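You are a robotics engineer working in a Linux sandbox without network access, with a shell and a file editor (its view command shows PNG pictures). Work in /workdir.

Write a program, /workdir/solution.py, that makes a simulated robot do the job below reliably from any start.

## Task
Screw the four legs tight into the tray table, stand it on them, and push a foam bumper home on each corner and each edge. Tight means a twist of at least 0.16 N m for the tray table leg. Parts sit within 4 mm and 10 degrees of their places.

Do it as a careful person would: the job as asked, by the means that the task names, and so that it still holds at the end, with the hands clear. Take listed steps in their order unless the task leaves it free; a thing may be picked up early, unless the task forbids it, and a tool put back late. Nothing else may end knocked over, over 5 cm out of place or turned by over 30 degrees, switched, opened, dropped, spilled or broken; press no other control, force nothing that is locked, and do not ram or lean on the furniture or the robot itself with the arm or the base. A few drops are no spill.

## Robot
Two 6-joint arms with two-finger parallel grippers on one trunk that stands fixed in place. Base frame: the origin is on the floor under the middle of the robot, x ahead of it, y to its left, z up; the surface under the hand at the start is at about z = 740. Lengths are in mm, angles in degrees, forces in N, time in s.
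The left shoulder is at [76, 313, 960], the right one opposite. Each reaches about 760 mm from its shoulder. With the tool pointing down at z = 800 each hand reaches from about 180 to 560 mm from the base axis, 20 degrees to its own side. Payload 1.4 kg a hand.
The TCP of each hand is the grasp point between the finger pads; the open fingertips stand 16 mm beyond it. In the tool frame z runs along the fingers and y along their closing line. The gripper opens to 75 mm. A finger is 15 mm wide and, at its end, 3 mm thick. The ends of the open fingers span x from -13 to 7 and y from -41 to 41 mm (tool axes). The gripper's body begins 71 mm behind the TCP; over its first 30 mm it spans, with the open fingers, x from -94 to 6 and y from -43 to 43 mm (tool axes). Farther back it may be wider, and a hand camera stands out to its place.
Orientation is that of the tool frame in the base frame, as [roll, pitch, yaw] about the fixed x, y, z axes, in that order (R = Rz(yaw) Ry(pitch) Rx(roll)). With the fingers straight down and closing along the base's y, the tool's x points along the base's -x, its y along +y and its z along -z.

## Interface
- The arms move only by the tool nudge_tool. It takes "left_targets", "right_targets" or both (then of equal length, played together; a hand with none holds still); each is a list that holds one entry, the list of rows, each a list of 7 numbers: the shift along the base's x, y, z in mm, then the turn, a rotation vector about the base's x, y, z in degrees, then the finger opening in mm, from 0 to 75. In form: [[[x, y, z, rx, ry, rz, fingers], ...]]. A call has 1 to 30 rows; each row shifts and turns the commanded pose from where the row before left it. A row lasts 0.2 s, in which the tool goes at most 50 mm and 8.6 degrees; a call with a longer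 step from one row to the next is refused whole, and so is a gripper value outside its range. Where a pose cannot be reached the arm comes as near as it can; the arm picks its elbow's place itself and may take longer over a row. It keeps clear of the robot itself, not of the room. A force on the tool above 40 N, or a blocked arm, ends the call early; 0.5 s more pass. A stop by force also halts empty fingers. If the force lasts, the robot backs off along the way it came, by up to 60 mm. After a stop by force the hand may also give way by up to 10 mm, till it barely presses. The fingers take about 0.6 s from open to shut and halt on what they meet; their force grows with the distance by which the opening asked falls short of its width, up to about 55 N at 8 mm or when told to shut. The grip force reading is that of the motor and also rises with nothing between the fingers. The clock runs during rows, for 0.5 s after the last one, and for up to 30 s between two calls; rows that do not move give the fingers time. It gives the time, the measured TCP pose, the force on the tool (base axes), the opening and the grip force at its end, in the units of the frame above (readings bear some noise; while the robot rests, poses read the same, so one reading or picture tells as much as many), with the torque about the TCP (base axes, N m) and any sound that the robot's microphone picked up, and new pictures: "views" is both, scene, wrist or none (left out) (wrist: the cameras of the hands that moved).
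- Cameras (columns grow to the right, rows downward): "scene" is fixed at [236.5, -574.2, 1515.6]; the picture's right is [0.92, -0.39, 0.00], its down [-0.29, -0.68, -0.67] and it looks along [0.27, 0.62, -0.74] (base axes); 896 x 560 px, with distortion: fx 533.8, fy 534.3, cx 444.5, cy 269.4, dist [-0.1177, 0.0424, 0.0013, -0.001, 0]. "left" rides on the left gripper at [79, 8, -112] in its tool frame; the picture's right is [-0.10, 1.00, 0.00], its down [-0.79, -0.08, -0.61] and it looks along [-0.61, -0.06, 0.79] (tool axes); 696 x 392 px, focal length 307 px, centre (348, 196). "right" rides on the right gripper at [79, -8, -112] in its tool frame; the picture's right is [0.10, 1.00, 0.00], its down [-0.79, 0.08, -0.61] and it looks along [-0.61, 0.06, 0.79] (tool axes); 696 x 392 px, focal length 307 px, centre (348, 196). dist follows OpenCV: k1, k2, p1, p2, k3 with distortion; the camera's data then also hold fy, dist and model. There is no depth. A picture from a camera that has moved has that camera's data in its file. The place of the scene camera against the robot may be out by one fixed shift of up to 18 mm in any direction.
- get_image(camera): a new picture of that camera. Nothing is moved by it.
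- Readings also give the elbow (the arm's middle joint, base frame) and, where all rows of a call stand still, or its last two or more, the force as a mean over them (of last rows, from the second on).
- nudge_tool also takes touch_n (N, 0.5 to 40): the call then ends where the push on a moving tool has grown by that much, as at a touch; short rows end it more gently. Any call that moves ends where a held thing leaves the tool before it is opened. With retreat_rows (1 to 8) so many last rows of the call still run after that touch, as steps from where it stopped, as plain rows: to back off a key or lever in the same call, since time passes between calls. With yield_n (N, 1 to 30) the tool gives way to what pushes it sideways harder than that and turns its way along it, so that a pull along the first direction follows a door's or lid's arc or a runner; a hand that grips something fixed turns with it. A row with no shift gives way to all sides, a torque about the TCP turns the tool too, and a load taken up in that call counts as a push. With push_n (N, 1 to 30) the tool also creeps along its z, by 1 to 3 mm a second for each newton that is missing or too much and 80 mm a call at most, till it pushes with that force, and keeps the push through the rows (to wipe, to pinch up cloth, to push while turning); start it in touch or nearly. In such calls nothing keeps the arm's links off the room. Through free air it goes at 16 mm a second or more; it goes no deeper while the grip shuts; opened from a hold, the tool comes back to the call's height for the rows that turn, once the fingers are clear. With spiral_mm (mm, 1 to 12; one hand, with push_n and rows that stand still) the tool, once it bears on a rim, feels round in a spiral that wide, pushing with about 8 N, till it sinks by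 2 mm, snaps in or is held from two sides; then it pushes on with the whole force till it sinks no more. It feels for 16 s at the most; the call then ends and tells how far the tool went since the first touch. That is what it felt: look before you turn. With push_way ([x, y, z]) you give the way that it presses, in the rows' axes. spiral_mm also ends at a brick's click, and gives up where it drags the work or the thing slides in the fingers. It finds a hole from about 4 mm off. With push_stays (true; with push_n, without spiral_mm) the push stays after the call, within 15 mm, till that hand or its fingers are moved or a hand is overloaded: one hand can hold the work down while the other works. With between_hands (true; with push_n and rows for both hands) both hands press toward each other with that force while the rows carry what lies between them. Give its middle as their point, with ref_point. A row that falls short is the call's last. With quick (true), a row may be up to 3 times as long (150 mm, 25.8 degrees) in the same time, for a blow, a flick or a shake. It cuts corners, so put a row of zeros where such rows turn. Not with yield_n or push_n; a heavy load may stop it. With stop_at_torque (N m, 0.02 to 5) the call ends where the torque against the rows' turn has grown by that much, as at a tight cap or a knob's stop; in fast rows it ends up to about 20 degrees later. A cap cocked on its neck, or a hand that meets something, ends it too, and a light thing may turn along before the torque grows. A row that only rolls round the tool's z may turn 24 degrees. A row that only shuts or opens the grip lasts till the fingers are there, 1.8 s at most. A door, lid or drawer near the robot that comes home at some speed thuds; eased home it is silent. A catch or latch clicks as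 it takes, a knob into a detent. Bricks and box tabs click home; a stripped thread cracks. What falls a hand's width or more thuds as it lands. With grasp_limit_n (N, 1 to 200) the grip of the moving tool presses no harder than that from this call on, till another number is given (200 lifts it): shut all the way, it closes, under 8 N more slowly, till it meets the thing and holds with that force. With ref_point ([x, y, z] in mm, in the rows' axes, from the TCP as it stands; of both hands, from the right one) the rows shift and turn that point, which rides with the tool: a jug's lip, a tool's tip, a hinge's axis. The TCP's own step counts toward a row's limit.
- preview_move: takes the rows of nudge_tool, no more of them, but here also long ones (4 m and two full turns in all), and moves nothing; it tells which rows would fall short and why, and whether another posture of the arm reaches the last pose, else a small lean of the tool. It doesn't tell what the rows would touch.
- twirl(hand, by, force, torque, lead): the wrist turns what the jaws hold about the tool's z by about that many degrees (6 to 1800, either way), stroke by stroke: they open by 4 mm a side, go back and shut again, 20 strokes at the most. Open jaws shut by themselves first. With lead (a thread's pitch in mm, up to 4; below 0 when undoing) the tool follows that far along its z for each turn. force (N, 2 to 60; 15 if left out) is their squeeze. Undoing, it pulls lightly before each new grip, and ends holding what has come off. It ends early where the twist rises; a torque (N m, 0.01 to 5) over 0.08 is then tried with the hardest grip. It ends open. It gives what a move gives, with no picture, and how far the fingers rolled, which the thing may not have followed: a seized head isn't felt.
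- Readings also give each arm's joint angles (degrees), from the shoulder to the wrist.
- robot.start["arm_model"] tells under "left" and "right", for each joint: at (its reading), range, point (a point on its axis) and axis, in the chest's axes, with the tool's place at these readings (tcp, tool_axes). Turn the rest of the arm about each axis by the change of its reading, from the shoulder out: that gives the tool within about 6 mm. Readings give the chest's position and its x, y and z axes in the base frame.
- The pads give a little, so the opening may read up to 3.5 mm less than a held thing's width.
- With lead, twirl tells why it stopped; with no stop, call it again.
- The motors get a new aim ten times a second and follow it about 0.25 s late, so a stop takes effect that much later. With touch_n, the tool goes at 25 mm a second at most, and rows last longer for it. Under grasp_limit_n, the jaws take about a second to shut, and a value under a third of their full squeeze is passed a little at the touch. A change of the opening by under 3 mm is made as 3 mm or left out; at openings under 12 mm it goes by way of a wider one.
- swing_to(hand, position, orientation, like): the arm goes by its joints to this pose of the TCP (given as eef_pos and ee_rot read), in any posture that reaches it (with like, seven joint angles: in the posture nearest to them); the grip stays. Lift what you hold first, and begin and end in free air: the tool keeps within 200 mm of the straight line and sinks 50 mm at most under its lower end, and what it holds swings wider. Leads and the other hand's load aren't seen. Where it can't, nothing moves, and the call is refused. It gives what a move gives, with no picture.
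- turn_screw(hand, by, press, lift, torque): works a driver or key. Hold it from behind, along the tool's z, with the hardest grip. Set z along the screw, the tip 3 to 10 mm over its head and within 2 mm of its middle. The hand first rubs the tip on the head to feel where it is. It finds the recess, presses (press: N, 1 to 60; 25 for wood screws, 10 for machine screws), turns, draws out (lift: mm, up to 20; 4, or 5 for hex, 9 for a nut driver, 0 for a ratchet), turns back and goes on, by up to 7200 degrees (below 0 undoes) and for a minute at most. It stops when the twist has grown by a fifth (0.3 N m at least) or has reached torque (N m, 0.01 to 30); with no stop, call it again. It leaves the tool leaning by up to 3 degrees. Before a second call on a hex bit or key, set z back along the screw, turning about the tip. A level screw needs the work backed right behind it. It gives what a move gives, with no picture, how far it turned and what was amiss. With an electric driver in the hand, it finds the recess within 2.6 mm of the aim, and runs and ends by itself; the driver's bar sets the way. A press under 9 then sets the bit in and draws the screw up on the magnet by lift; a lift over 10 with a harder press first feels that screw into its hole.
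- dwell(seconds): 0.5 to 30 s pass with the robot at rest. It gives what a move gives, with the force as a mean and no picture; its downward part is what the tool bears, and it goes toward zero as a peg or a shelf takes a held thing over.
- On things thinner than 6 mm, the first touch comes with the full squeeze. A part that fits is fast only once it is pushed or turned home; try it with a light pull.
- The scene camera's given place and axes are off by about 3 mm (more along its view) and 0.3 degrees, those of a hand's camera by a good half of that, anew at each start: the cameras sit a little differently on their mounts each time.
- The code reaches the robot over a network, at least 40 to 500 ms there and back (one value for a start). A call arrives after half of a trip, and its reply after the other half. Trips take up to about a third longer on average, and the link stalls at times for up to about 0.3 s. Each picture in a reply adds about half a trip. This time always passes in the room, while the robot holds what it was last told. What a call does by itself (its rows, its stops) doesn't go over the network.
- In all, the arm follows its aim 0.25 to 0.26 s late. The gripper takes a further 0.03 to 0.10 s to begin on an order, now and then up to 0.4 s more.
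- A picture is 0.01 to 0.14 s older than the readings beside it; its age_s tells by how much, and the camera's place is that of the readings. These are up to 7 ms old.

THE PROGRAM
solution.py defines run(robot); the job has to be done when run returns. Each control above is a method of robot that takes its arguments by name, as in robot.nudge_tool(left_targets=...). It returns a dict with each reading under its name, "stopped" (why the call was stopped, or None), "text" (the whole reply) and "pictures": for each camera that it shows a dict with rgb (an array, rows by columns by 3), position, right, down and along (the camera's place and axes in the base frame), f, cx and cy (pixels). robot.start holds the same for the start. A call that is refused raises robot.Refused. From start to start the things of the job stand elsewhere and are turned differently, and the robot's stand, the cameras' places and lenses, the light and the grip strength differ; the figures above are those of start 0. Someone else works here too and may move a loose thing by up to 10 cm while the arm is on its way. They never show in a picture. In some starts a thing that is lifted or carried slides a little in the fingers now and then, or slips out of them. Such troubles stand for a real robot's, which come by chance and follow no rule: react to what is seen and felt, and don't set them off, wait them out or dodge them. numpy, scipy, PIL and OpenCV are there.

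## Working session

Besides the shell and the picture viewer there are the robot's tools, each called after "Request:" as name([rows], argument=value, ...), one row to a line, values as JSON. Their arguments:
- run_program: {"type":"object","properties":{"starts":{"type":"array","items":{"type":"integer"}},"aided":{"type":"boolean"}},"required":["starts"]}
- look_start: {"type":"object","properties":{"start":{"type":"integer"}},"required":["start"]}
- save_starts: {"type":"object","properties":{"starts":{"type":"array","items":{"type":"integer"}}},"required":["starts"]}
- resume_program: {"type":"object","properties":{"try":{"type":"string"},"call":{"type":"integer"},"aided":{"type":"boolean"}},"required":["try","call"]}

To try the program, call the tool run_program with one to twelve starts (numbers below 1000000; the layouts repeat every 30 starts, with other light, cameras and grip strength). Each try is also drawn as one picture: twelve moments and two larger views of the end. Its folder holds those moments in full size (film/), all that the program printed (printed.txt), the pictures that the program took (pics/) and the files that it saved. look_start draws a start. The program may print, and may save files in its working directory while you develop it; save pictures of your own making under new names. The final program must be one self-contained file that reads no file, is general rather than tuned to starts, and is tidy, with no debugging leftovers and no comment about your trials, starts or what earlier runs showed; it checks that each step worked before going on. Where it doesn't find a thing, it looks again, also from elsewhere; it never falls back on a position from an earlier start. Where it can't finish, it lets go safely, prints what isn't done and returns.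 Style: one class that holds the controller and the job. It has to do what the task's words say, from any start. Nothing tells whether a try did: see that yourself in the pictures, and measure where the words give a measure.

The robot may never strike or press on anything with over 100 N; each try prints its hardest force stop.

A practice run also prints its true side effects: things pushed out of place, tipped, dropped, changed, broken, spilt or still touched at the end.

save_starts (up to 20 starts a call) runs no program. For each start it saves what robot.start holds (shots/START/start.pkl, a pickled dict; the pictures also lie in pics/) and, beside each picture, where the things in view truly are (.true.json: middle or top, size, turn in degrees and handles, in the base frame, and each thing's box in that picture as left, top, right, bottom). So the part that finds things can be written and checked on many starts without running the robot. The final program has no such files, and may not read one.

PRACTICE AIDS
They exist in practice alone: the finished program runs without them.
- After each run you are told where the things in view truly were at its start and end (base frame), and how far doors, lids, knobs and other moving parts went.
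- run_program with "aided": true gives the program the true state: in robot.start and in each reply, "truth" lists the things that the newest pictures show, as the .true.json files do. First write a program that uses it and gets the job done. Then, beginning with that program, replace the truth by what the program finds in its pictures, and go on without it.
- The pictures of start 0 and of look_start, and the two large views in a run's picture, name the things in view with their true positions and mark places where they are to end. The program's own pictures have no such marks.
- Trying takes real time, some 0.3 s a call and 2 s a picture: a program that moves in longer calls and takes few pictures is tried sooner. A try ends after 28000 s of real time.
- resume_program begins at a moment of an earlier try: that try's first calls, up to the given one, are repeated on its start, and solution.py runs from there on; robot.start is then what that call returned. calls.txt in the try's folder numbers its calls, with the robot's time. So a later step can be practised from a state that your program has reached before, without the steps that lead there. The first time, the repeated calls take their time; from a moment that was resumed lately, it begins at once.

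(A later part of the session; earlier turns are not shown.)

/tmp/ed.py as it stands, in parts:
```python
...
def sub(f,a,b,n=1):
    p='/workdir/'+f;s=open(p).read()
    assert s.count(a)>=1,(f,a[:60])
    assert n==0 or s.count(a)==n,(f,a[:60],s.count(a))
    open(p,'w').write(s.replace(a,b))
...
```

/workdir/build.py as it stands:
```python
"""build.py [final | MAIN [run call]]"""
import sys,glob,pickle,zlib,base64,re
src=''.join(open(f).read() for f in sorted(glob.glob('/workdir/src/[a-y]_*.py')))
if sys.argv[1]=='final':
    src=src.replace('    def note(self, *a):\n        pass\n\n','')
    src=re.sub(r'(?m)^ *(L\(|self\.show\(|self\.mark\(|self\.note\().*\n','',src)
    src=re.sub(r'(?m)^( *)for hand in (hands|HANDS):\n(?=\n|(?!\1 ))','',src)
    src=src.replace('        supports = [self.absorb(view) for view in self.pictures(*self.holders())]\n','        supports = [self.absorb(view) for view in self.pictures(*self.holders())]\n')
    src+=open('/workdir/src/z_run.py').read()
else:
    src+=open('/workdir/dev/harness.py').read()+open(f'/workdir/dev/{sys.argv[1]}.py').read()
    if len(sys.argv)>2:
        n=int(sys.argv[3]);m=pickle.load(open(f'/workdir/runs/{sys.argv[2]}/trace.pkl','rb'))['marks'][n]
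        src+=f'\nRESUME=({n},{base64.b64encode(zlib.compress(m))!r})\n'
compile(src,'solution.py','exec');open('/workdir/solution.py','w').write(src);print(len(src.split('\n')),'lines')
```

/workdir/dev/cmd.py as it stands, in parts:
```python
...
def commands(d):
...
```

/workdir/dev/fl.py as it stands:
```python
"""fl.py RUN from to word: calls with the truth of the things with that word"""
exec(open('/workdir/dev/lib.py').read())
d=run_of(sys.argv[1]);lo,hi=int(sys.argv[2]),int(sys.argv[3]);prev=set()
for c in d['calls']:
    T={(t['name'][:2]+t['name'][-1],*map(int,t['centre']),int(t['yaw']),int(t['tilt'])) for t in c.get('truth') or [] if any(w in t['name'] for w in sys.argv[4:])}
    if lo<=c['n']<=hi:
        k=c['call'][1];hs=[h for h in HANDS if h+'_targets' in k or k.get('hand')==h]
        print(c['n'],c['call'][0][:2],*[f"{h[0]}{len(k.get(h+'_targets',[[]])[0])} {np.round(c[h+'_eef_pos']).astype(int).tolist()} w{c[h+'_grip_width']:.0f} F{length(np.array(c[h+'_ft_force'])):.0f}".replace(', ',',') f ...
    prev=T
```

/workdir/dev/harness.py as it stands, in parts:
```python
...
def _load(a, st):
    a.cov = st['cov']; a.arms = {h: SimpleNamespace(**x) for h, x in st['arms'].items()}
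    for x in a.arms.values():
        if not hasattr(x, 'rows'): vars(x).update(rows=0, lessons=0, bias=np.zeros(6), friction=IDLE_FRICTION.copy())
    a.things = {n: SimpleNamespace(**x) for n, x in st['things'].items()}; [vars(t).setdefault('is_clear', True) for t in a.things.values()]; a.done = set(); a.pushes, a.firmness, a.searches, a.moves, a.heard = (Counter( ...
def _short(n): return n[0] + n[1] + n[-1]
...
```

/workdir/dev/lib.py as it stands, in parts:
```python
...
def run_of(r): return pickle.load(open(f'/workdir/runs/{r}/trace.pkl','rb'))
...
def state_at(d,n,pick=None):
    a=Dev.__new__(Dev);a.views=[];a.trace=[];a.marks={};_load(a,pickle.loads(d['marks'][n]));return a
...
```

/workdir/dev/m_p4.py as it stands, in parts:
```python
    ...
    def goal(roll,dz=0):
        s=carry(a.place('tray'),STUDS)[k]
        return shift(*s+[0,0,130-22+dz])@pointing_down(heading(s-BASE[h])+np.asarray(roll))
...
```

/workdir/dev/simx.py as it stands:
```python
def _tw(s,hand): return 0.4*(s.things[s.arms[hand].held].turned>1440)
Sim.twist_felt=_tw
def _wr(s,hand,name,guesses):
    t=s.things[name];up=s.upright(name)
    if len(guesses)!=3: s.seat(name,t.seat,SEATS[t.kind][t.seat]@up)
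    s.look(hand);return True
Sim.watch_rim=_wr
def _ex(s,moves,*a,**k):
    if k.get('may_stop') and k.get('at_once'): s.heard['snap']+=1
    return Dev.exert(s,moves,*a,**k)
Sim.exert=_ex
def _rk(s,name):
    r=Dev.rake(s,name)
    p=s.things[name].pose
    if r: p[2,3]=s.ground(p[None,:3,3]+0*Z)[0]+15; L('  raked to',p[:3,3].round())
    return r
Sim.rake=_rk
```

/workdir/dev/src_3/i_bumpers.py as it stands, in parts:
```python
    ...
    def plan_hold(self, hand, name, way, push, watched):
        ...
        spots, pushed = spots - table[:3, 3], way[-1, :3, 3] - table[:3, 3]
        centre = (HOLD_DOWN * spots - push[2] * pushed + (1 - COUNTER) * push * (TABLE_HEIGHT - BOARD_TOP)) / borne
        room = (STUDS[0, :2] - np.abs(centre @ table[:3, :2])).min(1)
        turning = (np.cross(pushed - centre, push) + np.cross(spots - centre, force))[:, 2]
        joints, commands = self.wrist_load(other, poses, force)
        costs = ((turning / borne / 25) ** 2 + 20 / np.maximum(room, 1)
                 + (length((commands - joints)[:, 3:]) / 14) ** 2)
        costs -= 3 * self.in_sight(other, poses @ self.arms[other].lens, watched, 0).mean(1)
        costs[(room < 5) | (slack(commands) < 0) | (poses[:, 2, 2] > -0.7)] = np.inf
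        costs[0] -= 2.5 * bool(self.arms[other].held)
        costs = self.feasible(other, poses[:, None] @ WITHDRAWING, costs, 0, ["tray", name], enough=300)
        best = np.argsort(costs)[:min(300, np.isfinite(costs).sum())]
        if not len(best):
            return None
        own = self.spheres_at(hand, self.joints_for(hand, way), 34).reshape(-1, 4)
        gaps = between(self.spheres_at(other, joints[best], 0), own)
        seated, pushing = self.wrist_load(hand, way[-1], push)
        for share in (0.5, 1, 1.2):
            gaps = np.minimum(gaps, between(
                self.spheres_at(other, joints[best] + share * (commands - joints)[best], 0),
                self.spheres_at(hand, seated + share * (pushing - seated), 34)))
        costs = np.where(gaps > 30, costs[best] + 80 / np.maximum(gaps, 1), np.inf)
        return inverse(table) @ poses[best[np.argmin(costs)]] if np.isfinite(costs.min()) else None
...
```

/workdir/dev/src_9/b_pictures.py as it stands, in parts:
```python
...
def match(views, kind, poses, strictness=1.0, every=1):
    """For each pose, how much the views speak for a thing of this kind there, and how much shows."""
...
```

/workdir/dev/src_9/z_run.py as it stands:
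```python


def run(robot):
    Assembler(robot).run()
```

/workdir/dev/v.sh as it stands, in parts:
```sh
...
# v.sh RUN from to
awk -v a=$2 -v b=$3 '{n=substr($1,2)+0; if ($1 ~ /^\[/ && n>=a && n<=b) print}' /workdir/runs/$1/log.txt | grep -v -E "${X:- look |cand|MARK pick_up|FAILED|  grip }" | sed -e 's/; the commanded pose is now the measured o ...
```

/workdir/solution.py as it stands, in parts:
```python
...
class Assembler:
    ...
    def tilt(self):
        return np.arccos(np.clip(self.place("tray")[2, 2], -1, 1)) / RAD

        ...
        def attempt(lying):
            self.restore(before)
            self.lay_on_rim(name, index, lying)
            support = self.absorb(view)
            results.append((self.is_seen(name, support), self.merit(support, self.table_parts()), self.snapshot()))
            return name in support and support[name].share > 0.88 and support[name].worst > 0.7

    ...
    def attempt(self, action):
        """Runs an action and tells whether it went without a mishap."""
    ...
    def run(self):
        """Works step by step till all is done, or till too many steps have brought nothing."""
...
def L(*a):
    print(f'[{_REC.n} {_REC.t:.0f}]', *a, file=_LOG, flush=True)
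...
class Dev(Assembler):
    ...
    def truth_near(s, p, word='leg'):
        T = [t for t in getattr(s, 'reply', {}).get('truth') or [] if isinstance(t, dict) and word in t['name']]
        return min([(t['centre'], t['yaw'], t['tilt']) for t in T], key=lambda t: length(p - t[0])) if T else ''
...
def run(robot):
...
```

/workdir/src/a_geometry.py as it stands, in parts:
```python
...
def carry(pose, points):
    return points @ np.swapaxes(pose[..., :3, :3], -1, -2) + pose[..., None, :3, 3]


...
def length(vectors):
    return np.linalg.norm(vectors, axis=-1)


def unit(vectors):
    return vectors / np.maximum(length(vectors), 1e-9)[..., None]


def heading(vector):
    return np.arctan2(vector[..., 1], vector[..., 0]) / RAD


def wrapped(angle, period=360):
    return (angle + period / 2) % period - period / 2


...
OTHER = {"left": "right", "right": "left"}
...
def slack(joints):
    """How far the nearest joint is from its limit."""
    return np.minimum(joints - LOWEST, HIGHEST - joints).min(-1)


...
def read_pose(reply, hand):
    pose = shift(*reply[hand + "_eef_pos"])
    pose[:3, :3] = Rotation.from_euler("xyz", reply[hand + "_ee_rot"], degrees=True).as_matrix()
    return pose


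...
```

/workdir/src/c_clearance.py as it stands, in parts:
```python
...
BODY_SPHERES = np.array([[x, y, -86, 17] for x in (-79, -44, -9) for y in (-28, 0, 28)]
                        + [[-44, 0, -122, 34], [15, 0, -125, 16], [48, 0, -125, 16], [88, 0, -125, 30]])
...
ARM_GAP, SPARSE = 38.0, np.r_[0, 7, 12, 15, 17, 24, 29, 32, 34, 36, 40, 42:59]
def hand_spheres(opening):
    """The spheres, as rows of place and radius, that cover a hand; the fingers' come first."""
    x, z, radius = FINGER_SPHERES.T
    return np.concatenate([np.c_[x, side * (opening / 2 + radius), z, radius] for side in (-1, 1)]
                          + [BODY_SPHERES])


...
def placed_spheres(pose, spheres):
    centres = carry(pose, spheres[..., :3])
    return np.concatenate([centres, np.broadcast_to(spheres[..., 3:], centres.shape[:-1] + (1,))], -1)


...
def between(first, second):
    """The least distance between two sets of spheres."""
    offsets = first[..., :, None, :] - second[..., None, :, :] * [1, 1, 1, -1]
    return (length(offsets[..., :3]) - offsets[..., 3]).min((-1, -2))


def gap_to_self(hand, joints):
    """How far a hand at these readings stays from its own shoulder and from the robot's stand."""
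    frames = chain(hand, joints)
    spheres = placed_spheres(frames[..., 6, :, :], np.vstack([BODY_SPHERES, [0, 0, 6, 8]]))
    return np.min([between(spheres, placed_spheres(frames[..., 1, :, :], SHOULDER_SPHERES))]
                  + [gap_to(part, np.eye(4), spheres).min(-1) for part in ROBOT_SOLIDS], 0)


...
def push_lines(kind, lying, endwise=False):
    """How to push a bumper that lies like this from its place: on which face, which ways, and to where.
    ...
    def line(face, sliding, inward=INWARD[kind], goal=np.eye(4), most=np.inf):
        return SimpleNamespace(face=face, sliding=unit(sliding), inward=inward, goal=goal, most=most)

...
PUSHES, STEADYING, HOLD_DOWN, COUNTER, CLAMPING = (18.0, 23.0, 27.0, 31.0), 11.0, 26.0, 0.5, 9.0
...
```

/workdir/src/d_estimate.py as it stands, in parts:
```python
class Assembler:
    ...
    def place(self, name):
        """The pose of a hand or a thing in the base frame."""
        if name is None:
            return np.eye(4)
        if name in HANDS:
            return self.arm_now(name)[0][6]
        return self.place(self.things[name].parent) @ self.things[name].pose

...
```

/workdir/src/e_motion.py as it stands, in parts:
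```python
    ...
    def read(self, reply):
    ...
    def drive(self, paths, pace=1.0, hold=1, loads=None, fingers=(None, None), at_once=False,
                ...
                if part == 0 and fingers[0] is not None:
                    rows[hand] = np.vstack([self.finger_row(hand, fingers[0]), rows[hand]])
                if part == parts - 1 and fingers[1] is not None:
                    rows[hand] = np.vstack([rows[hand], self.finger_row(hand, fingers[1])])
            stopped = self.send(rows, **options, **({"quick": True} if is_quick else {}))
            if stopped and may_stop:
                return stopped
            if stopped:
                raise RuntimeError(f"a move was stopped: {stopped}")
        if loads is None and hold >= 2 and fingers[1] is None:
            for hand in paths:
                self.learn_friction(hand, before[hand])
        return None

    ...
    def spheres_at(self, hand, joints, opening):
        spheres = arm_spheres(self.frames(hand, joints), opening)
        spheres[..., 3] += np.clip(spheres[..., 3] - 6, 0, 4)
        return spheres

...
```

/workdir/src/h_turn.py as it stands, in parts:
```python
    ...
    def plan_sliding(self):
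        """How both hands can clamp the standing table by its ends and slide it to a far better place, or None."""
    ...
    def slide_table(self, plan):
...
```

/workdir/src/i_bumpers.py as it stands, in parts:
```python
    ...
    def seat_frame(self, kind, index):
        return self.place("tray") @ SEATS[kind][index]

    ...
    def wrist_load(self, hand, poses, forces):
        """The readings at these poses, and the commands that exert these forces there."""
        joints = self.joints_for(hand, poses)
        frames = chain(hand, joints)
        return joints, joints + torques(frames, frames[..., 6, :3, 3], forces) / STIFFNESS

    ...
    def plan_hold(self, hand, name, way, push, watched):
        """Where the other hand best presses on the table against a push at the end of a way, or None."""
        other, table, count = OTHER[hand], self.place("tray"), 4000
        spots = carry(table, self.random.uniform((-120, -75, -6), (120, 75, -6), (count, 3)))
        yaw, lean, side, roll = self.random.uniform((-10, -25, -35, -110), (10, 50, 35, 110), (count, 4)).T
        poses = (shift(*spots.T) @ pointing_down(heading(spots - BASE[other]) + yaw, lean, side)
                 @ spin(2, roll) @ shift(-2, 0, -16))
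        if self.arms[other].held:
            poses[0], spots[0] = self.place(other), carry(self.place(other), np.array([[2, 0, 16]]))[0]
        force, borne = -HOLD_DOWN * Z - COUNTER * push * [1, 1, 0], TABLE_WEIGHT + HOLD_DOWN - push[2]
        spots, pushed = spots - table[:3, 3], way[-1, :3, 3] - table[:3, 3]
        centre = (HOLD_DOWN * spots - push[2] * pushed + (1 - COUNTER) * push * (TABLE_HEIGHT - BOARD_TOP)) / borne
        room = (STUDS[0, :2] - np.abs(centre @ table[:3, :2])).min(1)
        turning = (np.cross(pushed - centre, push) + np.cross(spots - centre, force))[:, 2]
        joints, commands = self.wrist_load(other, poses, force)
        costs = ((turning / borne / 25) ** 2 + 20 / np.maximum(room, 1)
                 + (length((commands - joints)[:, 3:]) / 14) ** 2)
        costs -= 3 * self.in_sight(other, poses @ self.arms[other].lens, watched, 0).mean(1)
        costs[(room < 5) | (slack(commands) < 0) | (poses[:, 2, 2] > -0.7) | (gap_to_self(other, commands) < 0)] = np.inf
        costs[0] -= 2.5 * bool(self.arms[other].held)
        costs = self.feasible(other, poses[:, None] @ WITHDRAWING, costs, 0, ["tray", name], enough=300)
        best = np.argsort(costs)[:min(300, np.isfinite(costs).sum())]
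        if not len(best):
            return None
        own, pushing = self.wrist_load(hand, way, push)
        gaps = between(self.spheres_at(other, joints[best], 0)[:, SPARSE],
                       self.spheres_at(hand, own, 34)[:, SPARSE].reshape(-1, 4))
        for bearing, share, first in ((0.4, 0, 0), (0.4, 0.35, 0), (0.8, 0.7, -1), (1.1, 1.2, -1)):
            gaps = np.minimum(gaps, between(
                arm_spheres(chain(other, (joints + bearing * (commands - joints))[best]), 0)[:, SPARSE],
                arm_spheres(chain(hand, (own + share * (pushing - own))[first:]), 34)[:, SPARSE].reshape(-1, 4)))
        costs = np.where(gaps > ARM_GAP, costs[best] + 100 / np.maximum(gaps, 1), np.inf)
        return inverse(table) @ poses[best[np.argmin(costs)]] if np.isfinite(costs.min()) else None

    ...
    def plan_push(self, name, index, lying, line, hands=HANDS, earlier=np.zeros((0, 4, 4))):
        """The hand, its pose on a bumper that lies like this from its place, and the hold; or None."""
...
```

```bash
cd /workdir; export OMP_NUM_THREADS=1; cat > dev/fling.py <<'E'
exec(open('/workdir/dev/lib.py').read())
import re
rows=[]
for r in sorted(glob.glob('/workdir/runs/06[346]*')):
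    r=os.path.basename(r);log=open(f'runs/{r}/log.txt').read().split('\n');d=run_of(r);C={c['n']:c for c in d['calls']}
    T={};last=None;B={};lb=None
    for c in d['calls']:
        for t in c.get('truth') or []:
            if 'top' in t['name']: last=np.r_[t['centre'][:2],t['yaw']]
            if 'board' in t['name']: lb=np.r_[t['centre'][:2],t['yaw']]
        T[c['n']]=last;B[c['n']]=lb
    kind=''
    for l in log:
        if 'MARK push_home' in l: kind=l.split()[4][:2]
        m=re.match(r'\[(\d+) \d+\] pushed \[([^]]*)\] (\w+) p \[([^]]*)\]',l)
        if m:
            n=int(m.group(1));F=np.array(m.group(2).split(),float)[3:];h=m.group(3);p=np.array(m.group(4).split(),float)
            while n>1 and not ('left_targets' in C[n]['call'][1] and 'right_targets' in C[n]['call'][1]): n-=1
            o=read_pose(C[n-1],OTHER[h]);o=carry(o,np.array([[2,0,16.]]))[0];t0,t1=T[n-1],T[min(n+3,max(T))]
            p=carry(read_pose(C[n],h),np.array([[2,0,6.]]))[0]
            u=unit(F*[1,1,0]);off=np.cross(u,o-p)[2];c=np.r_[t0[:2],0]
            rows.append((length(t1[:2]-t0[:2]),abs(wrapped(t1[2]-t0[2],180)),length(B[min(n+3,max(T))][:2]-B[n-1][:2]),length(F[:2]),F[2],off,(o-c)@u,np.cross(u,o-c)[2]*np.sign(off),kind,r[:3]+r[9:],n))
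rows.sort(key=lambda x:-x[0]-2*x[1])
for x in rows[:22]: print(*[round(v) if not isinstance(v,str) else v for v in x])
for k in ('co','lo','sh'):
    R=np.array([x[:8] for x in rows if x[8]==k],float)
    print(k,len(R),'offset pct',np.percentile(np.abs(R[:,5]),[25,50,75,90]).round(),'along',np.percentile(R[:,6],[10,50,90]).round())
    M=np.abs(R[:,5])*R[:,3]
    for lo,hi in ((0,400),(400,800),(800,1200),(1200,1600),(1600,9999)):
        s=(M>=lo)&(M<hi);print('   ',lo,s.sum(),((R[s,0]>8)|(R[s,1]>4)).sum(),((R[s,0]>25)|(R[s,1]>12)).sum())
E
python3 dev/fling.py
```

```text
124 52 0 23 -2 -42 -39 102 lo 06646 586
79 34 1 23 -2 48 -52 57 lo 06652 622
49 16 10 23 -4 -40 -46 49 lo 06643 455
48 3 40 23 -2 -21 -27 -16 co 06437 420
18 6 3 18 -2 -43 28 6 co 06655 330
15 6 1 23 -2 -83 -30 100 lo 0638 481
13 6 0 18 -2 -72 11 18 lo 06646 529
10 3 0 23 -2 -24 15 1 co 06646 416
8 3 0 18 -3 -37 23 -44 lo 06433 496
8 3 0 18 -3 101 -6 36 lo 0635 473
4 3 0 9 -1 -206 15 32 sh 06440 664
5 2 0 9 -1 -199 31 22 sh 06658 644
5 2 0 18 -2 65 19 -12 lo 06659 508
8 0 0 18 -2 18 9 -59 lo 06442 670
3 2 1 9 -1 -187 14 16 sh 06654 660
5 1 0 23 -2 -28 6 33 lo 06443 522
7 0 0 9 -1 92 -1 -89 sh 06652 724
3 2 0 23 -2 55 -23 53 lo 06659 518
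7 0 6 18 -2 2 -12 -30 co 06646 369
4 1 0 23 -2 39 -19 5 co 06647 303
3 1 0 18 -2 -53 35 6 co 06442 425
3 1 1 23 -2 40 -36 113 lo 06652 612
co 133 offset pct [11. 24. 35. 44.] along [-26.   2.  47.]
    0 61 0 0
    400 50 3 1
    800 21 0 0
    1200 0 0 0
    1600 1 0 0
lo 108 offset pct [39. 52. 67. 84.] along [-60. -18.  63.]
    0 2 1 0
    400 47 1 0
    800 39 3 3
    1200 15 1 0
    1600 5 1 0
sh 177 offset pct [  7.  16.  97. 131.] along [-18.  27.  48.]
    0 104 0 0
    400 21 0 0
    800 35 0 0
    1200 0 0 0
    1600 17 0 0
```

```bash
cd /workdir; export OMP_NUM_THREADS=1; cat > dev/fling2.py <<'E'
exec(open('/workdir/dev/lib.py').read())
import re
rows=[]
for r in sorted(glob.glob('/workdir/runs/06[346]*')):
    r=os.path.basename(r);log=open(f'runs/{r}/log.txt').read().split('\n');d=run_of(r);C={c['n']:c for c in d['calls']}
    T={};last=None
    for c in d['calls']:
        for t in c.get('truth') or []:
            if 'top' in t['name']: last=np.r_[t['centre'][:2],t['yaw']]
        T[c['n']]=last
    for l in log:
        if 'MARK push_home' in l: kind=l.split()[4][:2]
        m=re.match(r'\[(\d+) \d+\] pushed \[([^]]*)\] (\w+) p \[([^]]*)\]',l)
        if m:
            n=int(m.group(1));F=np.array(m.group(2).split(),float)[3:];h=m.group(3)
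            while n>1 and not ('left_targets' in C[n]['call'][1] and 'right_targets' in C[n]['call'][1]): n-=1
            P0,P1=read_pose(C[n-1],OTHER[h]),read_pose(C[n],OTHER[h]);tip=np.array([[2,0,16.]]);o=carry(P0,tip)[0];o1=carry(P1,tip)[0];t0,t1=T[n-1],T[min(n+3,max(T))]
            u=unit(F*[1,1,0])
            rows.append((length(t1[:2]-t0[:2]),length(F[:2]),(o1-o)@u,np.cross(u,o1-o)[2],(o1-o)[2],np.degrees(np.arcsin(P0[:3,2]@u)),np.degrees(np.arcsin(np.cross(u,P0[:3,2])[2])),np.degrees(np.arccos(abs(P0[:3,1]@u))),C[n-1][OTHER[h]+'_ft_force'][2],kind,r[:3]+r[9:],n))
R=np.array([x[:9] for x in rows],float)
for lo,hi in ((0,12),(12,20),(20,25),(25,40)):
    s=(R[:,1]>lo)&(R[:,1]<=hi)
    if s.any(): print(lo,s.sum(),'along',np.percentile(R[s,2],[2,10,25,50,75,98]).round(),'lean',np.percentile(R[s,5],[10,50,90]).round())
for lo,hi in ((-60,-20),(-20,-10),(-10,0),(0,10),(10,20),(20,60)):
    s=(R[:,1]>15)&(R[:,5]>lo)&(R[:,5]<=hi);print('lean',lo,s.sum(),np.percentile(R[s,2],[5,25,50]).round(),(R[s,0]>8).sum())
print('slide F along side z lean_u lean_side yangle Fz')
for x in sorted(rows,key=lambda x:x[2])[:14]+[x for x in rows if x[0]>12]: print(*[round(v) if not isinstance(v,str) else v for v in x],end=' | ')
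E
python3 dev/fling2.py
```

```text
0 73 along [-2. -1. -0.  1.  2.  4.] lean [-35. -15.  -0.]
12 272 along [-3. -1. -0.  1.  2.  4.] lean [-38. -29. -14.]
20 72 along [-31.  -6.  -3.  -0.   1.   4.] lean [-41. -29. -16.]
25 1 along [-4. -4. -4. -4. -4. -4.] lean [-32. -32. -32.]
lean -60 291 [-4. -0.  0.] 8
lean -20 32 [-1.  0.  1.] 0
lean -10 19 [-32.   1.   1.] 2
lean 0 3 [-28. -15.   1.] 0Traceback (most recent call last):
  File "/workdir/dev/fling2.py", line 25, in <module>
    s=(R[:,1]>15)&(R[:,5]>lo)&(R[:,5]<=hi);print('lean',lo,s.sum(),np.percentile(R[s,2],[5,25,50]).round(),(R[s,0]>8).sum())
                                                                   ~~~~~~~~~~~~~^^^^^^^^^^^^^^^^^^
    return _quantile_unchecked(
        a, q, axis, out, overwrite_input, method, keepdims, weights)
    return _ureduce(a,
                    func=_quantile_ureduce_func,
    ...<5 lines>...
                    overwrite_input=overwrite_input,
                    method=method)
    r = func(a, **kwargs)
    result = _quantile(arr,
                       quantiles=q,
    ...<2 lines>...
                       out=out,
                       weights=wgt)
    slices_having_nans = np.isnan(arr[-1, ...])
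                                  ~~~^^^^^^^^^
IndexError: index -1 is out of bounds for axis 0 with size 0
```

```bash
cd /workdir; export OMP_NUM_THREADS=1; sed -i '/^for lo,hi in ((-60/,+1d' dev/fling2.py; python3 dev/fling2.py | tail -2 | tr '|' '\n'
```

```text
slide F along side z lean_u lean_side yangle Fz
124 23 -44 -12 -4 0 32 71 12 lo 06646 586 
 3 23 -31 6 -3 5 -45 70 14 lo 06652 612 
 79 23 -30 21 -3 -9 -36 49 16 lo 06652 622 
 10 23 -18 -19 -4 -28 27 28 6 co 06646 416 
 4 23 -12 3 0 -31 -4 50 6 co 06647 303 
 18 18 -9 -9 2 -27 34 36 15 co 06655 330 
 1 23 -8 0 1 -22 24 24 15 co 06647 330 
 8 18 -8 -8 2 -26 37 47 14 lo 06433 496 
 1 23 -7 -1 3 -27 14 36 15 co 0632 379 
 1 23 -6 -1 1 -26 2 42 15 co 06647 366 
 0 18 -5 2 3 -14 -38 79 15 lo 06434 546 
 0 23 -5 0 1 -28 -19 41 7 co 06321 525 
 48 23 -5 -10 2 -44 10 55 15 co 06437 420 
 1 23 -5 -1 1 -31 18 41 7 co 06318 436 
 15 23 7 6 0 -20 31 58 16 lo 0638 481 
 48 23 -5 -10 2 -44 10 55 15 co 06437 420 
 49 23 -1 -2 2 -36 25 87 14 lo 06643 455 
 13 18 6 -4 2 -21 40 26 14 lo 06646 529 
 124 23 -44 -12 -4 0 32 71 12 lo 06646 586 
 79 23 -30 21 -3 -9 -36 49 16 lo 06652 622 
 18 18 -9 -9 2 -27 34 36 15 co 06655 330 
 
```

```bash
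cd /workdir; export OMP_NUM_THREADS=1; cat > dev/hold3.py <<'E'
exec(open('/workdir/dev/lib.py').read())
_REC=SimpleNamespace(n=0,t=0,truth=None)
for r,ns in [('066_start46',(578,525)),('066_start52',(606,614)),('066_start43',(447,)),('066_start55',(325,)),('066_start58',(0,)),('066_start59',(0,))]:
    d=run_of(r);log=open(f'runs/{r}/log.txt').read().split('\n')
    M=[(int(l[1:].split()[0]),l.split('push_home ')[1].strip()) for l in log if 'MARK push_home' in l]
    for n0 in ns:
      for n,name in ([min(M,key=lambda m:abs(m[0]-n0))] if n0 else [m for m in M if 'long' in m[1]]):
        a=state_at(d,n);kind,index=a.things[name].kind,a.things[name].seat
        for arm in a.arms.values(): arm.held=None
        lying=a.lying(name,index);line=push_lines(kind,lying,False)[0];p=a.plan_push(name,index,lying,line)
        if not p: print(r,n,None);continue
        seat=a.seat_frame(kind,index);u=(seat@line.goal)[:3,:3]@line.inward;P=a.place('tray')@p.hold;o=carry(P,np.array([[2,0,16.]]))[0];t=(seat@line.goal@p.touch)[:3,3];c=a.place('tray')[:3,3]
        j,cm=a.wrist_load(OTHER[p.hand],P,-HOLD_DOWN*Z-COUNTER*23*u)
        print(r[9:],n,name[:2],p.hand,'u',round(heading(u)),'lean_u',round(np.degrees(np.arcsin(P[:3,2]@u))),'side',round(np.degrees(np.arcsin(np.cross(u,P[:3,2])[2]))),'off',round(np.cross(u,o-t)[2]),'along',round((o-c)@u),'wrist',round(length((cm-j)[3:])),'q',j.round())
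E
python3 dev/hold3.py; cp src/i_bumpers.py /tmp/i.py; python3 - <<'E'
exec(open('/workdir/dev/ed.py').read())
sub('src/i_bumpers.py','[:, 3:]) / 14) ** 2)','[:, 3:]) / 10) ** 2)')
sub('src/i_bumpers.py','(turning / borne / 25) ** 2','(turning / borne / 20) ** 2')
sub('src/i_bumpers.py','self.place("tray"), 4000','self.place("tray"), 9000')
sub('src/i_bumpers.py','(-10, -25, -35, -110), (10, 50, 35, 110)','(-10, -30, -35, -110), (10, 50, 35, 110)')
E
echo; python3 dev/hold3.py
```

```text
46 578 lo right u -10 lean_u -6 side -31 off 49 along 12 wrist 17 q [-40.  49.  55.  60.  34.   3.]
46 525 lo right u 176 lean_u -33 side 26 off -31 along -28 wrist 23 q [-49.  25. 104.   2.  -0. -67.]
52 604 lo left u 2 lean_u -14 side 33 off -70 along -46 wrist 16 q [ 34.  37.  83.  54. -35.  30.]
52 614 lo left u 2 lean_u -9 side 35 off -44 along -9 wrist 16 q [ 29.  37.  79.  55. -35.   7.]
43 445 lo right u 178 lean_u -36 side 24 off -50 along -51 wrist 17 q [-33.  13. 118.   2.   3. -40.]
55 326 co left u -36 lean_u -30 side 30 off -22 along -40 wrist 19 q [ 53.  47.  62.  35. -32. -54.]
58 488 lo left u 4 lean_u -9 side 37 off -39 along -51 wrist 17 q [ 40.  37.  80.  46. -36.  13.]
58 532 lo left u -175 lean_u -34 side -25 off 25 along -16 wrist 21 q [ 49.  26. 104.   5.   4.  78.]
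58 543 lo left u -176 lean_u -28 side -26 off 58 along -46 wrist 16 q [ 36.  23. 103.  15.  -7.  41.]
59 458 lo left u 5 lean_u -6 side 32 off -49 along -8 wrist 18 q [ 40.  41.  71.  49. -32.  11.]
59 502 lo left u -174 lean_u -15 side -39 off 50 along -6 wrist 24 q [ 42.  27. 101.   9. -22.  64.]
59 510 lo left u -173 lean_u -29 side -17 off 66 along -33 wrist 13 q [ 42.  20. 102.  19.   0.  33.]

46 578 lo right u -10 lean_u 5 side -44 off 46 along -46 wrist 25 q [-42.  22. 106.  15.  37. -23.]
066_start46 525 None
52 604 lo left u 2 lean_u -17 side 29 off -41 along -23 wrist 12 q [ 38.  51.  55.  70. -33.   6.]
52 614 lo left u 2 lean_u -17 side 31 off -49 along -44 wrist 13 q [ 30.  39.  78.  64. -35.  12.]
43 445 lo left u 178 lean_u -23 side -26 off 39 along 18 wrist 11 q [ 40.  -1. 127.  13.  -4. -25.]
55 326 co left u -36 lean_u -29 side 31 off -24 along -36 wrist 16 q [ 50.  52.  54.  39. -33. -18.]
58 488 lo left u 4 lean_u -4 side 34 off -38 along -9 wrist 17 q [ 40.  42.  68.  51. -30.  -1.]
58 532 lo left u -175 lean_u -32 side -23 off 10 along -12 wrist 19 q [51. 30. 95. 15.  6. 75.]
58 543 lo left u -176 lean_u -25 side -28 off 47 along -12 wrist 13 q [ 42.  21. 103.  17.  -7.  10.]
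59 458 lo left u 5 lean_u -11 side 40 off -46 along -20 wrist 18 q [ 39.  38.  77.  45. -41. -12.]
066_start59 502 None
59 510 lo left u -173 lean_u -21 side -25 off 31 along -44 wrist 17 q [ 41.  28.  91.  24. -11.  36.]
```

```bash
cd /workdir; export OMP_NUM_THREADS=1; python3 - <<'E'
exec(open('/workdir/dev/ed.py').read())
sub('src/i_bumpers.py','self.place("tray"), 9000','self.place("tray"), 7000')
sub('src/i_bumpers.py','''        costs[(room < 5) | (slack(commands) < 0) | (poses[:, 2, 2] > -0.7) | (gap_to_self(other, commands) < 0)] = np.inf
        costs[0] -= 2.5 * bool(self.arms[other].held)
''','''        costs[(room < 5) | (slack(commands) < 0) | (poses[:, 2, 2] > -0.7)] = np.inf
        costs[0] -= 2.5 * bool(self.arms[other].held)
        own, pushing = self.wrist_load(hand, way, push)
        taken, fine = self.spheres_at(hand, own, 34)[:, SPARSE].reshape(-1, 4), np.flatnonzero(np.isfinite(costs))
        crowded = between(placed_spheres(poses[fine], hand_spheres(0)[SPARSE[SPARSE < 47]]), taken) < ARM_GAP + 4
        costs[fine[crowded | (gap_to_self(other, commands[fine]) < 0)]] = np.inf
''')
sub('src/i_bumpers.py','''        own, pushing = self.wrist_load(hand, way, push)
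        gaps = between(self.spheres_at(other, joints[best], 0)[:, SPARSE],
                       self.spheres_at(hand, own, 34)[:, SPARSE].reshape(-1, 4))
''','''        gaps = between(self.spheres_at(other, joints[best], 0)[:, SPARSE], taken)
''')
E
sed -n '/^def between/,/^def /p;/^def gap_to_self/,/^def /p' src/*.py; time python3 dev/hold3.py
```

```text
def between(first, second):
    """The least distance between two sets of spheres."""
    offsets = first[..., :, None, :] - second[..., None, :, :] * [1, 1, 1, -1]
    return (length(offsets[..., :3]) - offsets[..., 3]).min((-1, -2))


def gap_to_self(hand, joints):
def gap_to_self(hand, joints):
    """How far a hand at these readings stays from its own shoulder and from the robot's stand."""
    frames = chain(hand, joints)
    spheres = placed_spheres(frames[..., 6, :, :], np.vstack([BODY_SPHERES, [0, 0, 6, 8]]))
    return np.min([between(spheres, placed_spheres(frames[..., 1, :, :], SHOULDER_SPHERES))]
                  + [gap_to(part, np.eye(4), spheres).min(-1) for part in ROBOT_SOLIDS], 0)


def subdivided(path, step):
46 578 lo right u -10 lean_u -8 side -36 off 33 along -5 wrist 18 q [-40.  47.  62.  54.  39. -10.]
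46 525 lo right u 176 lean_u -32 side 21 off -51 along -26 wrist 22 q [-48.  23. 106.   8.  -3. -89.]
52 604 lo left u 2 lean_u -10 side 28 off -61 along -11 wrist 13 q [ 37.  44.  65.  63. -29.   4.]
52 614 lo left u 2 lean_u -16 side 34 off -44 along -38 wrist 17 q [ 28.  39.  81.  60. -38.  27.]
43 445 lo right u 178 lean_u -34 side 22 off -45 along -44 wrist 15 q [-36.  14. 114.   8.   1. -29.]
55 326 co left u -36 lean_u -22 side 37 off -4 along -37 wrist 19 q [ 51.  51.  56.  32. -26.  -5.]
58 488 lo left u 4 lean_u -10 side 36 off -31 along -16 wrist 15 q [ 39.  48.  60.  59. -36.   5.]
58 532 lo left u -175 lean_u -30 side -15 off 37 along -21 wrist 16 q [ 50.  28.  95.  24.  10. 104.]
58 543 lo left u -176 lean_u -35 side -23 off 55 along 23 wrist 14 q [ 48.  11. 119.   7.   7.  28.]
59 458 lo left u 5 lean_u -11 side 29 off -70 along -25 wrist 15 q [ 40.  41.  69.  58. -32.  -3.]
59 502 lo left u -174 lean_u -36 side -16 off 43 along 4 wrist 17 q [ 68.  27. 102.  11.  21. -86.]
59 510 lo left u -173 lean_u -23 side -33 off 46 along -14 wrist 19 q [ 40.  17. 110.   7. -16.  23.]
real	0m7.071s
user	0m6.393s
sys	0m0.618s
```

```bash
cd /workdir; export OMP_NUM_THREADS=1; python3 - <<'E'
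exec(open('/workdir/dev/ed.py').read())
sub('src/i_bumpers.py','''        taken, fine = self.spheres_at(hand, own, 34)[:, SPARSE].reshape(-1, 4), np.flatnonzero(np.isfinite(costs))
        crowded = between(placed_spheres(poses[fine], hand_spheres(0)[SPARSE[SPARSE < 47]]), taken) < ARM_GAP + 4
        costs[fine[crowded | (gap_to_self(other, commands[fine]) < 0)]] = np.inf
''','''        taken = self.spheres_at(hand, own, 34)[:, SPARSE].reshape(-1, 4)
        for part in np.array_split(np.flatnonzero(np.isfinite(costs)), 10):
            crowded = between(placed_spheres(poses[part], BODY_SPHERES[::2]), taken) < ARM_GAP + 4
            costs[part[crowded]] = np.inf
        costs[gap_to_self(other, commands) < 0] = np.inf
''')
E
time python3 dev/hold3.py | wc -l; awk '{n=substr($1,2)+0; if (n>=80 && n<=125) print}' runs/066_start42/log.txt | grep -E "long|lo[12].*!" | sed 's/array//g; s/  */ /g' | cut -c1-170 | head -24; python3 dev/fl.py 066_start42 1 130 long | grep "(lo"; python3 dev/ov.py 066_start42 69 83
```

```text
12
[84 233] look right innov 0.7 0.16 lo1:254/0.03/0.03!
[86 237] look left innov 0.4 0.13 bod:803/0.87/0.42 lo2:139/0.32/0.20!
[105 288] MARK find long bumper 1
[107 292] cand long bumper 1 0.71 -407 [ 459.3 -146.4 759.5] [ 0.2 1. -0. ] [0. 0. 1.] 690/0.12
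[107 292] cand long bumper 1 0.71 381 [ 458.5 -170.7 763. ] [-0. 0. -1.] [0. 1. 0.] 836/0.65
[107 292] cand long bumper 1 0.71 148 [ 458.4 -128.2 756.5] [-0. -1. 0.] [-0. 0. 1.] 650/0.53
[107 292] search long bumper 1 True [ 458.5 -170.7 763. ] [-0. 0. -1.] -180.0
[113 311] cand long bumper 1 0.82 -877 [ 457.7 -153.6 762.4] [0. 0.1 1. ] [ 0.2 1. -0.1] 816/0.13 644/0.11
[113 311] cand long bumper 1 0.82 -649 [ 456.7 -161.7 767.4] [-0.2 0. -1. ] [0.1 1. 0. ] 937/0.13 446/0.31
[113 311] cand long bumper 1 0.82 -879 [ 457.5 -149.7 754.8] [ 0.1 -0. 1. ] [0.2 1. 0. ] 905/0.08 490/0.15
[113 311] search long bumper 1 False
[115 316] cand long bumper 1 0.88 -1060 [ 461. -141.3 762.1] [ 0. 0. -1.] [-0.2 -1. -0. ] 685/0.11 506/0.17 613/0.09
[115 316] cand long bumper 1 0.88 -1043 [ 457.2 -150.4 753.5] [0.1 0. 1. ] [ 0.2 1. -0. ] 791/0.10 436/0.17 559/0.14
[115 316] cand long bumper 1 0.88 945 [ 458.6 -170.7 762.1] [-0. 0. -1.] [0. 1. 0.] 837/0.65 574/0.77 483/0.59
[115 316] search long bumper 1 True [ 458.6 -170.7 762.1] [-0. 0. -1.] 180.0
[119 326] cand long bumper 1 0.89 -1144 [ 456.3 -158.8 762.6] [ 0.2 -0. 1. ] [0.1 1. 0. ] 933/0.11 388/0.09 452/0.20 267/0.23
[119 326] cand long bumper 1 0.89 -1451 [ 457.1 -152.8 762.5] [-0. -0. 1.] [0.2 1. 0. ] 999/0.11 500/0.18 597/0.11 368/0.13
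[119 326] cand long bumper 1 0.89 -294 [ 461. -163.9 749.9] [-0.1 -0.1 1. ] [0. 1. 0.1] 563/0.27 674/0.39 418/0.08 366/0.66
[119 326] search long bumper 1 False
[121 331] cand long bumper 1 0.91 -1631 [ 457.4 -152.7 762.6] [-0. -0. 1.] [0.2 1. 0. ] 995/0.10 492/0.17 411/0.16 563/0.12 360/0.14
[121 331] cand long bumper 1 0.91 -20 [ 458.5 -164.8 757.3] [-0. -1. -0.] [-0. -0. 1.] 356/0.53 602/0.14 604/0.47 482/0.59 274/0.48
[121 331] cand long bumper 1 0.91 -1437 [ 460.3 -157.4 768.5] [0.1 0. 1. ] [ 0.1 1. -0. ] 910/0.15 459/0.16 432/0.12 479/0.08 366/0.19
[121 331] search long bumper 1 False
[123 337] cand long bumper 1 0.92 -1613 [ 458. -152.5 763.5] [0. 0.1 1. ] [ 0.2 1. -0.1] 843/0.14 493/0.12 411/0.14 634/0.08 363/0.16
1 sw l0 [293,160,979] w75 F1  (lor,460,-173,762,0,92) (lor,460,-111,762,0,92)
78 nu r19 [382,-33,933] w0 F3  (lor,460,-124,764,0,137)
79 sw l0 [230,422,1053] w45 F0  (lor,460,-136,761,0,180)
real	0m6.720s
user	0m6.389s
sys	0m0.236s
```

```bash
cd /workdir; export OMP_NUM_THREADS=1; grep -hE "MISHAP" runs/06[346]*/log.txt | sed -E "s/^\[[0-9 ]*\] MISHAP //; s/a move was stopped: //; s/stopped in row [0-9]+ \((left|right) hand\): //; s/(left|right) (hand|arm)/H/; s/ [0-9] / /; s/ [0-9]+ N/ N/; s/\(the readings[^)]*\)//; s/; the commanded pose is now the measured one//; s/'next_step', //; s/ +/ /g" | cut -c1-150 | sort | uniq -c | sort -rn | head -40
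```

```text
     20 no bumper can be brought to its place ['next_bumper_step']
     16 the leg was not found ['find']
     15 no loose leg is within reach ['next_leg_step']
      8 the force on the tool passed its limit at N ['pick_up', 'reach', 'travel', 'follow', 'drive']
      7 the corner bumper can't be pushed from anywhere ['next_bumper_step', 'push_home']
      6 the H missed the long bumper ['next_bumper_step', 'fit_bumper', 'pick_up', 'clasp']
      5 the leg didn't find its stud ['next_leg_step', 'set_on_stud']
      5 the held thing left the tool ['stand_up', 'set_down', 'travel', 'follow', 'drive']
      5 the arm was blocked ['tip_onto_edge', 'carry_table', 'exert', 'drive']
      4 the held thing left the tool ['next_leg_step', 'stand_up', 'pick_up', 'glide', 'drive']
      4 the arm was blocked ['next_leg_step', 'stand_up', 'pick_up', 'glide', 'drive']
      3 the long bumper has come off the rim ['next_bumper_step', 'push_home', 'find_on_rim']
      3 the long bumper didn't go onto the rim ['next_bumper_step', 'fit_bumper', 'work_onto_rim']
      3 out of reach ['find_on_rim', 'look_at', 'travel', 'follow', 'drive']
      2 the short bumper didn't go onto the rim ['next_bumper_step', 'fit_bumper', 'work_onto_rim']
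      2 the long bumper was not found ['find']
      2 the leg has moved ['next_leg_step', 'set_on_stud', 'pick_up', 'reach']
      2 the held thing left the tool ['tip_onto_edge', 'carry_table', 'exert', 'drive']
      2 the held thing left the tool ['next_leg_step', 'set_on_stud', 'travel', 'follow', 'drive']
      2 the held thing left the tool ['next_leg_step', 'set_on_stud', 'drive']
      2 the H lost the leg ['next_leg_step', 'screw_in']
      1 the work board was not found ['survey']
      1 the table was held up on its way: the held thing left the tool ['tip_onto_feet', 'carry_table']
      1 the table has slid away ['next_bumper_step', 'push_home', 'find_on_rim']
      1 the long bumper or the tray is not where it was ['next_bumper_step', 'pick_up', 'reach']
      1 the long bumper has moved ['next_bumper_step', 'fit_bumper', 'pick_up', 'reach']
      1 the leg was not found ['next_leg_step', 'confirm', 'find']
      1 the leg has moved ['next_leg_step', 'stand_up', 'pick_up', 'reach']
      1 the held thing left the tool ['tip_onto_feet', 'carry_table', 'exert', 'drive']
      1 the arm didn't follow ['next_bumper_step', 'set_down', 'travel', 'follow', 'drive']
      1 the H missed the leg ['next_leg_step', 'stand_up', 'pick_up', 'clasp']
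      1 the H missed the corner bumper ['next_bumper_step', 'fit_bumper', 'pick_up', 'clasp']
      1 out of reach ['push_home', 'hold_table', 'travel', 'follow', 'drive']
      1 out of reach ['look_at', 'travel', 'park', 'follow', 'drive']
      1 out of reach ['fit_bumper', 'work_onto_rim', 'enter', 'exert', 'drive']
      1 no place to look from ['find', 'look_at']
```

```bash
cd /workdir; export OMP_NUM_THREADS=1 OPENBLAS_NUM_THREADS=1; cat > dev/m_sl.py <<'E'
def main(a):
    def stop(): raise SystemExit('standing')
    Dev.next_bumper_step = lambda s: stop()
    try: a.run()
    except SystemExit: pass
    if a.tilt() < 170: return
    def report(tag):
        t = a.place('tray'); L('SLID', tag, t[:2, 3], round(wrapped(heading(t[:3, 0]) - 90, 180), 1), a.truth_near(t[:3, 3], 'top'), a.truth_near(t[:3, 3], 'board'))
    report('start')
    t = a.place('tray'); goal = t[:2, 3] + [25, -40 * np.sign(t[1, 3])]
    real = Dev.standing_costs
    Dev.standing_costs = lambda s, tables: length(tables[:, :2, 3] - goal) / 3
    slides = Dev.slides
    Dev.slides = lambda s, x, y, turn: slides(s, x, y, turn * 0 + 18)
    for i in range(2):
        p = a.plan_sliding()
        L('SLIDE plan', p and p.cost, p and (p.motions[-1] @ a.place('tray'))[:2, 3])
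        if p: a.attempt(lambda: a.slide_table(p)); report(i)
        Dev.standing_costs = real; Dev.slides = slides; a.moves['tray'] = -0.9
E
python3 dev/sim.py m_sl 27 -v 2>&1 | grep -E "SLID|MISH|Error|File|==|bore" | cut -c1-150 | tail -12; python3 build.py m_sl; wc -l solution.py
```

```text
  bore [ 1.9  0.7 10.1] 
  bore [1.9 0.7 1.1] 
  bore [ 1.5 -2.   9.6] 
  bore [ 1.5 -2.   1.1] 
  bore [ 1.1 -1.5 10.2] 
  bore [ 1.2 -1.4  1.1] 
SLID start [386.7  76.7] -0.1  
  File "/workdir/dev/sim.py", line 43, in <module>
  File "<string>", line 16, in main
  File "<string>", line 2484, in plan_sliding
KeyError: 'tray'
== 27 calls 249 pics 44 t 657 cpu 22
3172 lines
3171 solution.py
```

```bash
cd /workdir; export OMP_NUM_THREADS=1 OPENBLAS_NUM_THREADS=1; sed -n 1,12p src/d_estimate.py; sed -i "s/vars(a).update(st\['extra'\])/vars(a).update(st['extra']); a.moves = Counter(a.moves)/" dev/harness.py; python3 dev/sim.py m_sl 27 28 -v 2>&1 | grep -E "SLID|MISH|Error|File|==" | cut -c1-150 | tail -14; python3 build.py m_sl
```

```text
class Assembler:
    """The estimate of the scene, the control of the arms, and the job."""

    def __init__(self, robot):
        self.robot = robot
        self.arms, self.things, self.views, self.done = {}, {}, [], set()
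        self.pushes, self.firmness, self.searches, self.moves, self.heard = (Counter() for _ in range(5))
        self.worked, self.doubted, self.least_left, self.is_shaken = None, [], np.inf, False
        self.random = np.random.default_rng(0)
        self.cov = np.diag(np.tile(ERROR_SPREAD, 2) ** 2)
        for i, hand in enumerate(HANDS):
            start, picture = robot.start, robot.start["pictures"][hand]
SLID start [386.7  76.7] -0.1  
SLIDE plan 1.0811030117821665 [412.7  36.7]
SLID 0 [412.7  37. ] 17.9  
SLIDE plan 0.9659999402739452 [388.7  77. ]
SLID 1 [388.5  78. ] -0.2  
== 27 calls 273 pics 46 t 709 cpu 23
SLID start [382.6  76.2] -0.2  
SLIDE plan 1.0974209792218037 [408.4  36.2]
SLID 0 [408.4  36.3] 17.9  
SLIDE plan 1.0362604400998237 [384.4  76.3]
SLID 1 [384.2  77.3] -0.2  
== 28 calls 247 pics 40 t 654 cpu 22
3172 lines
```

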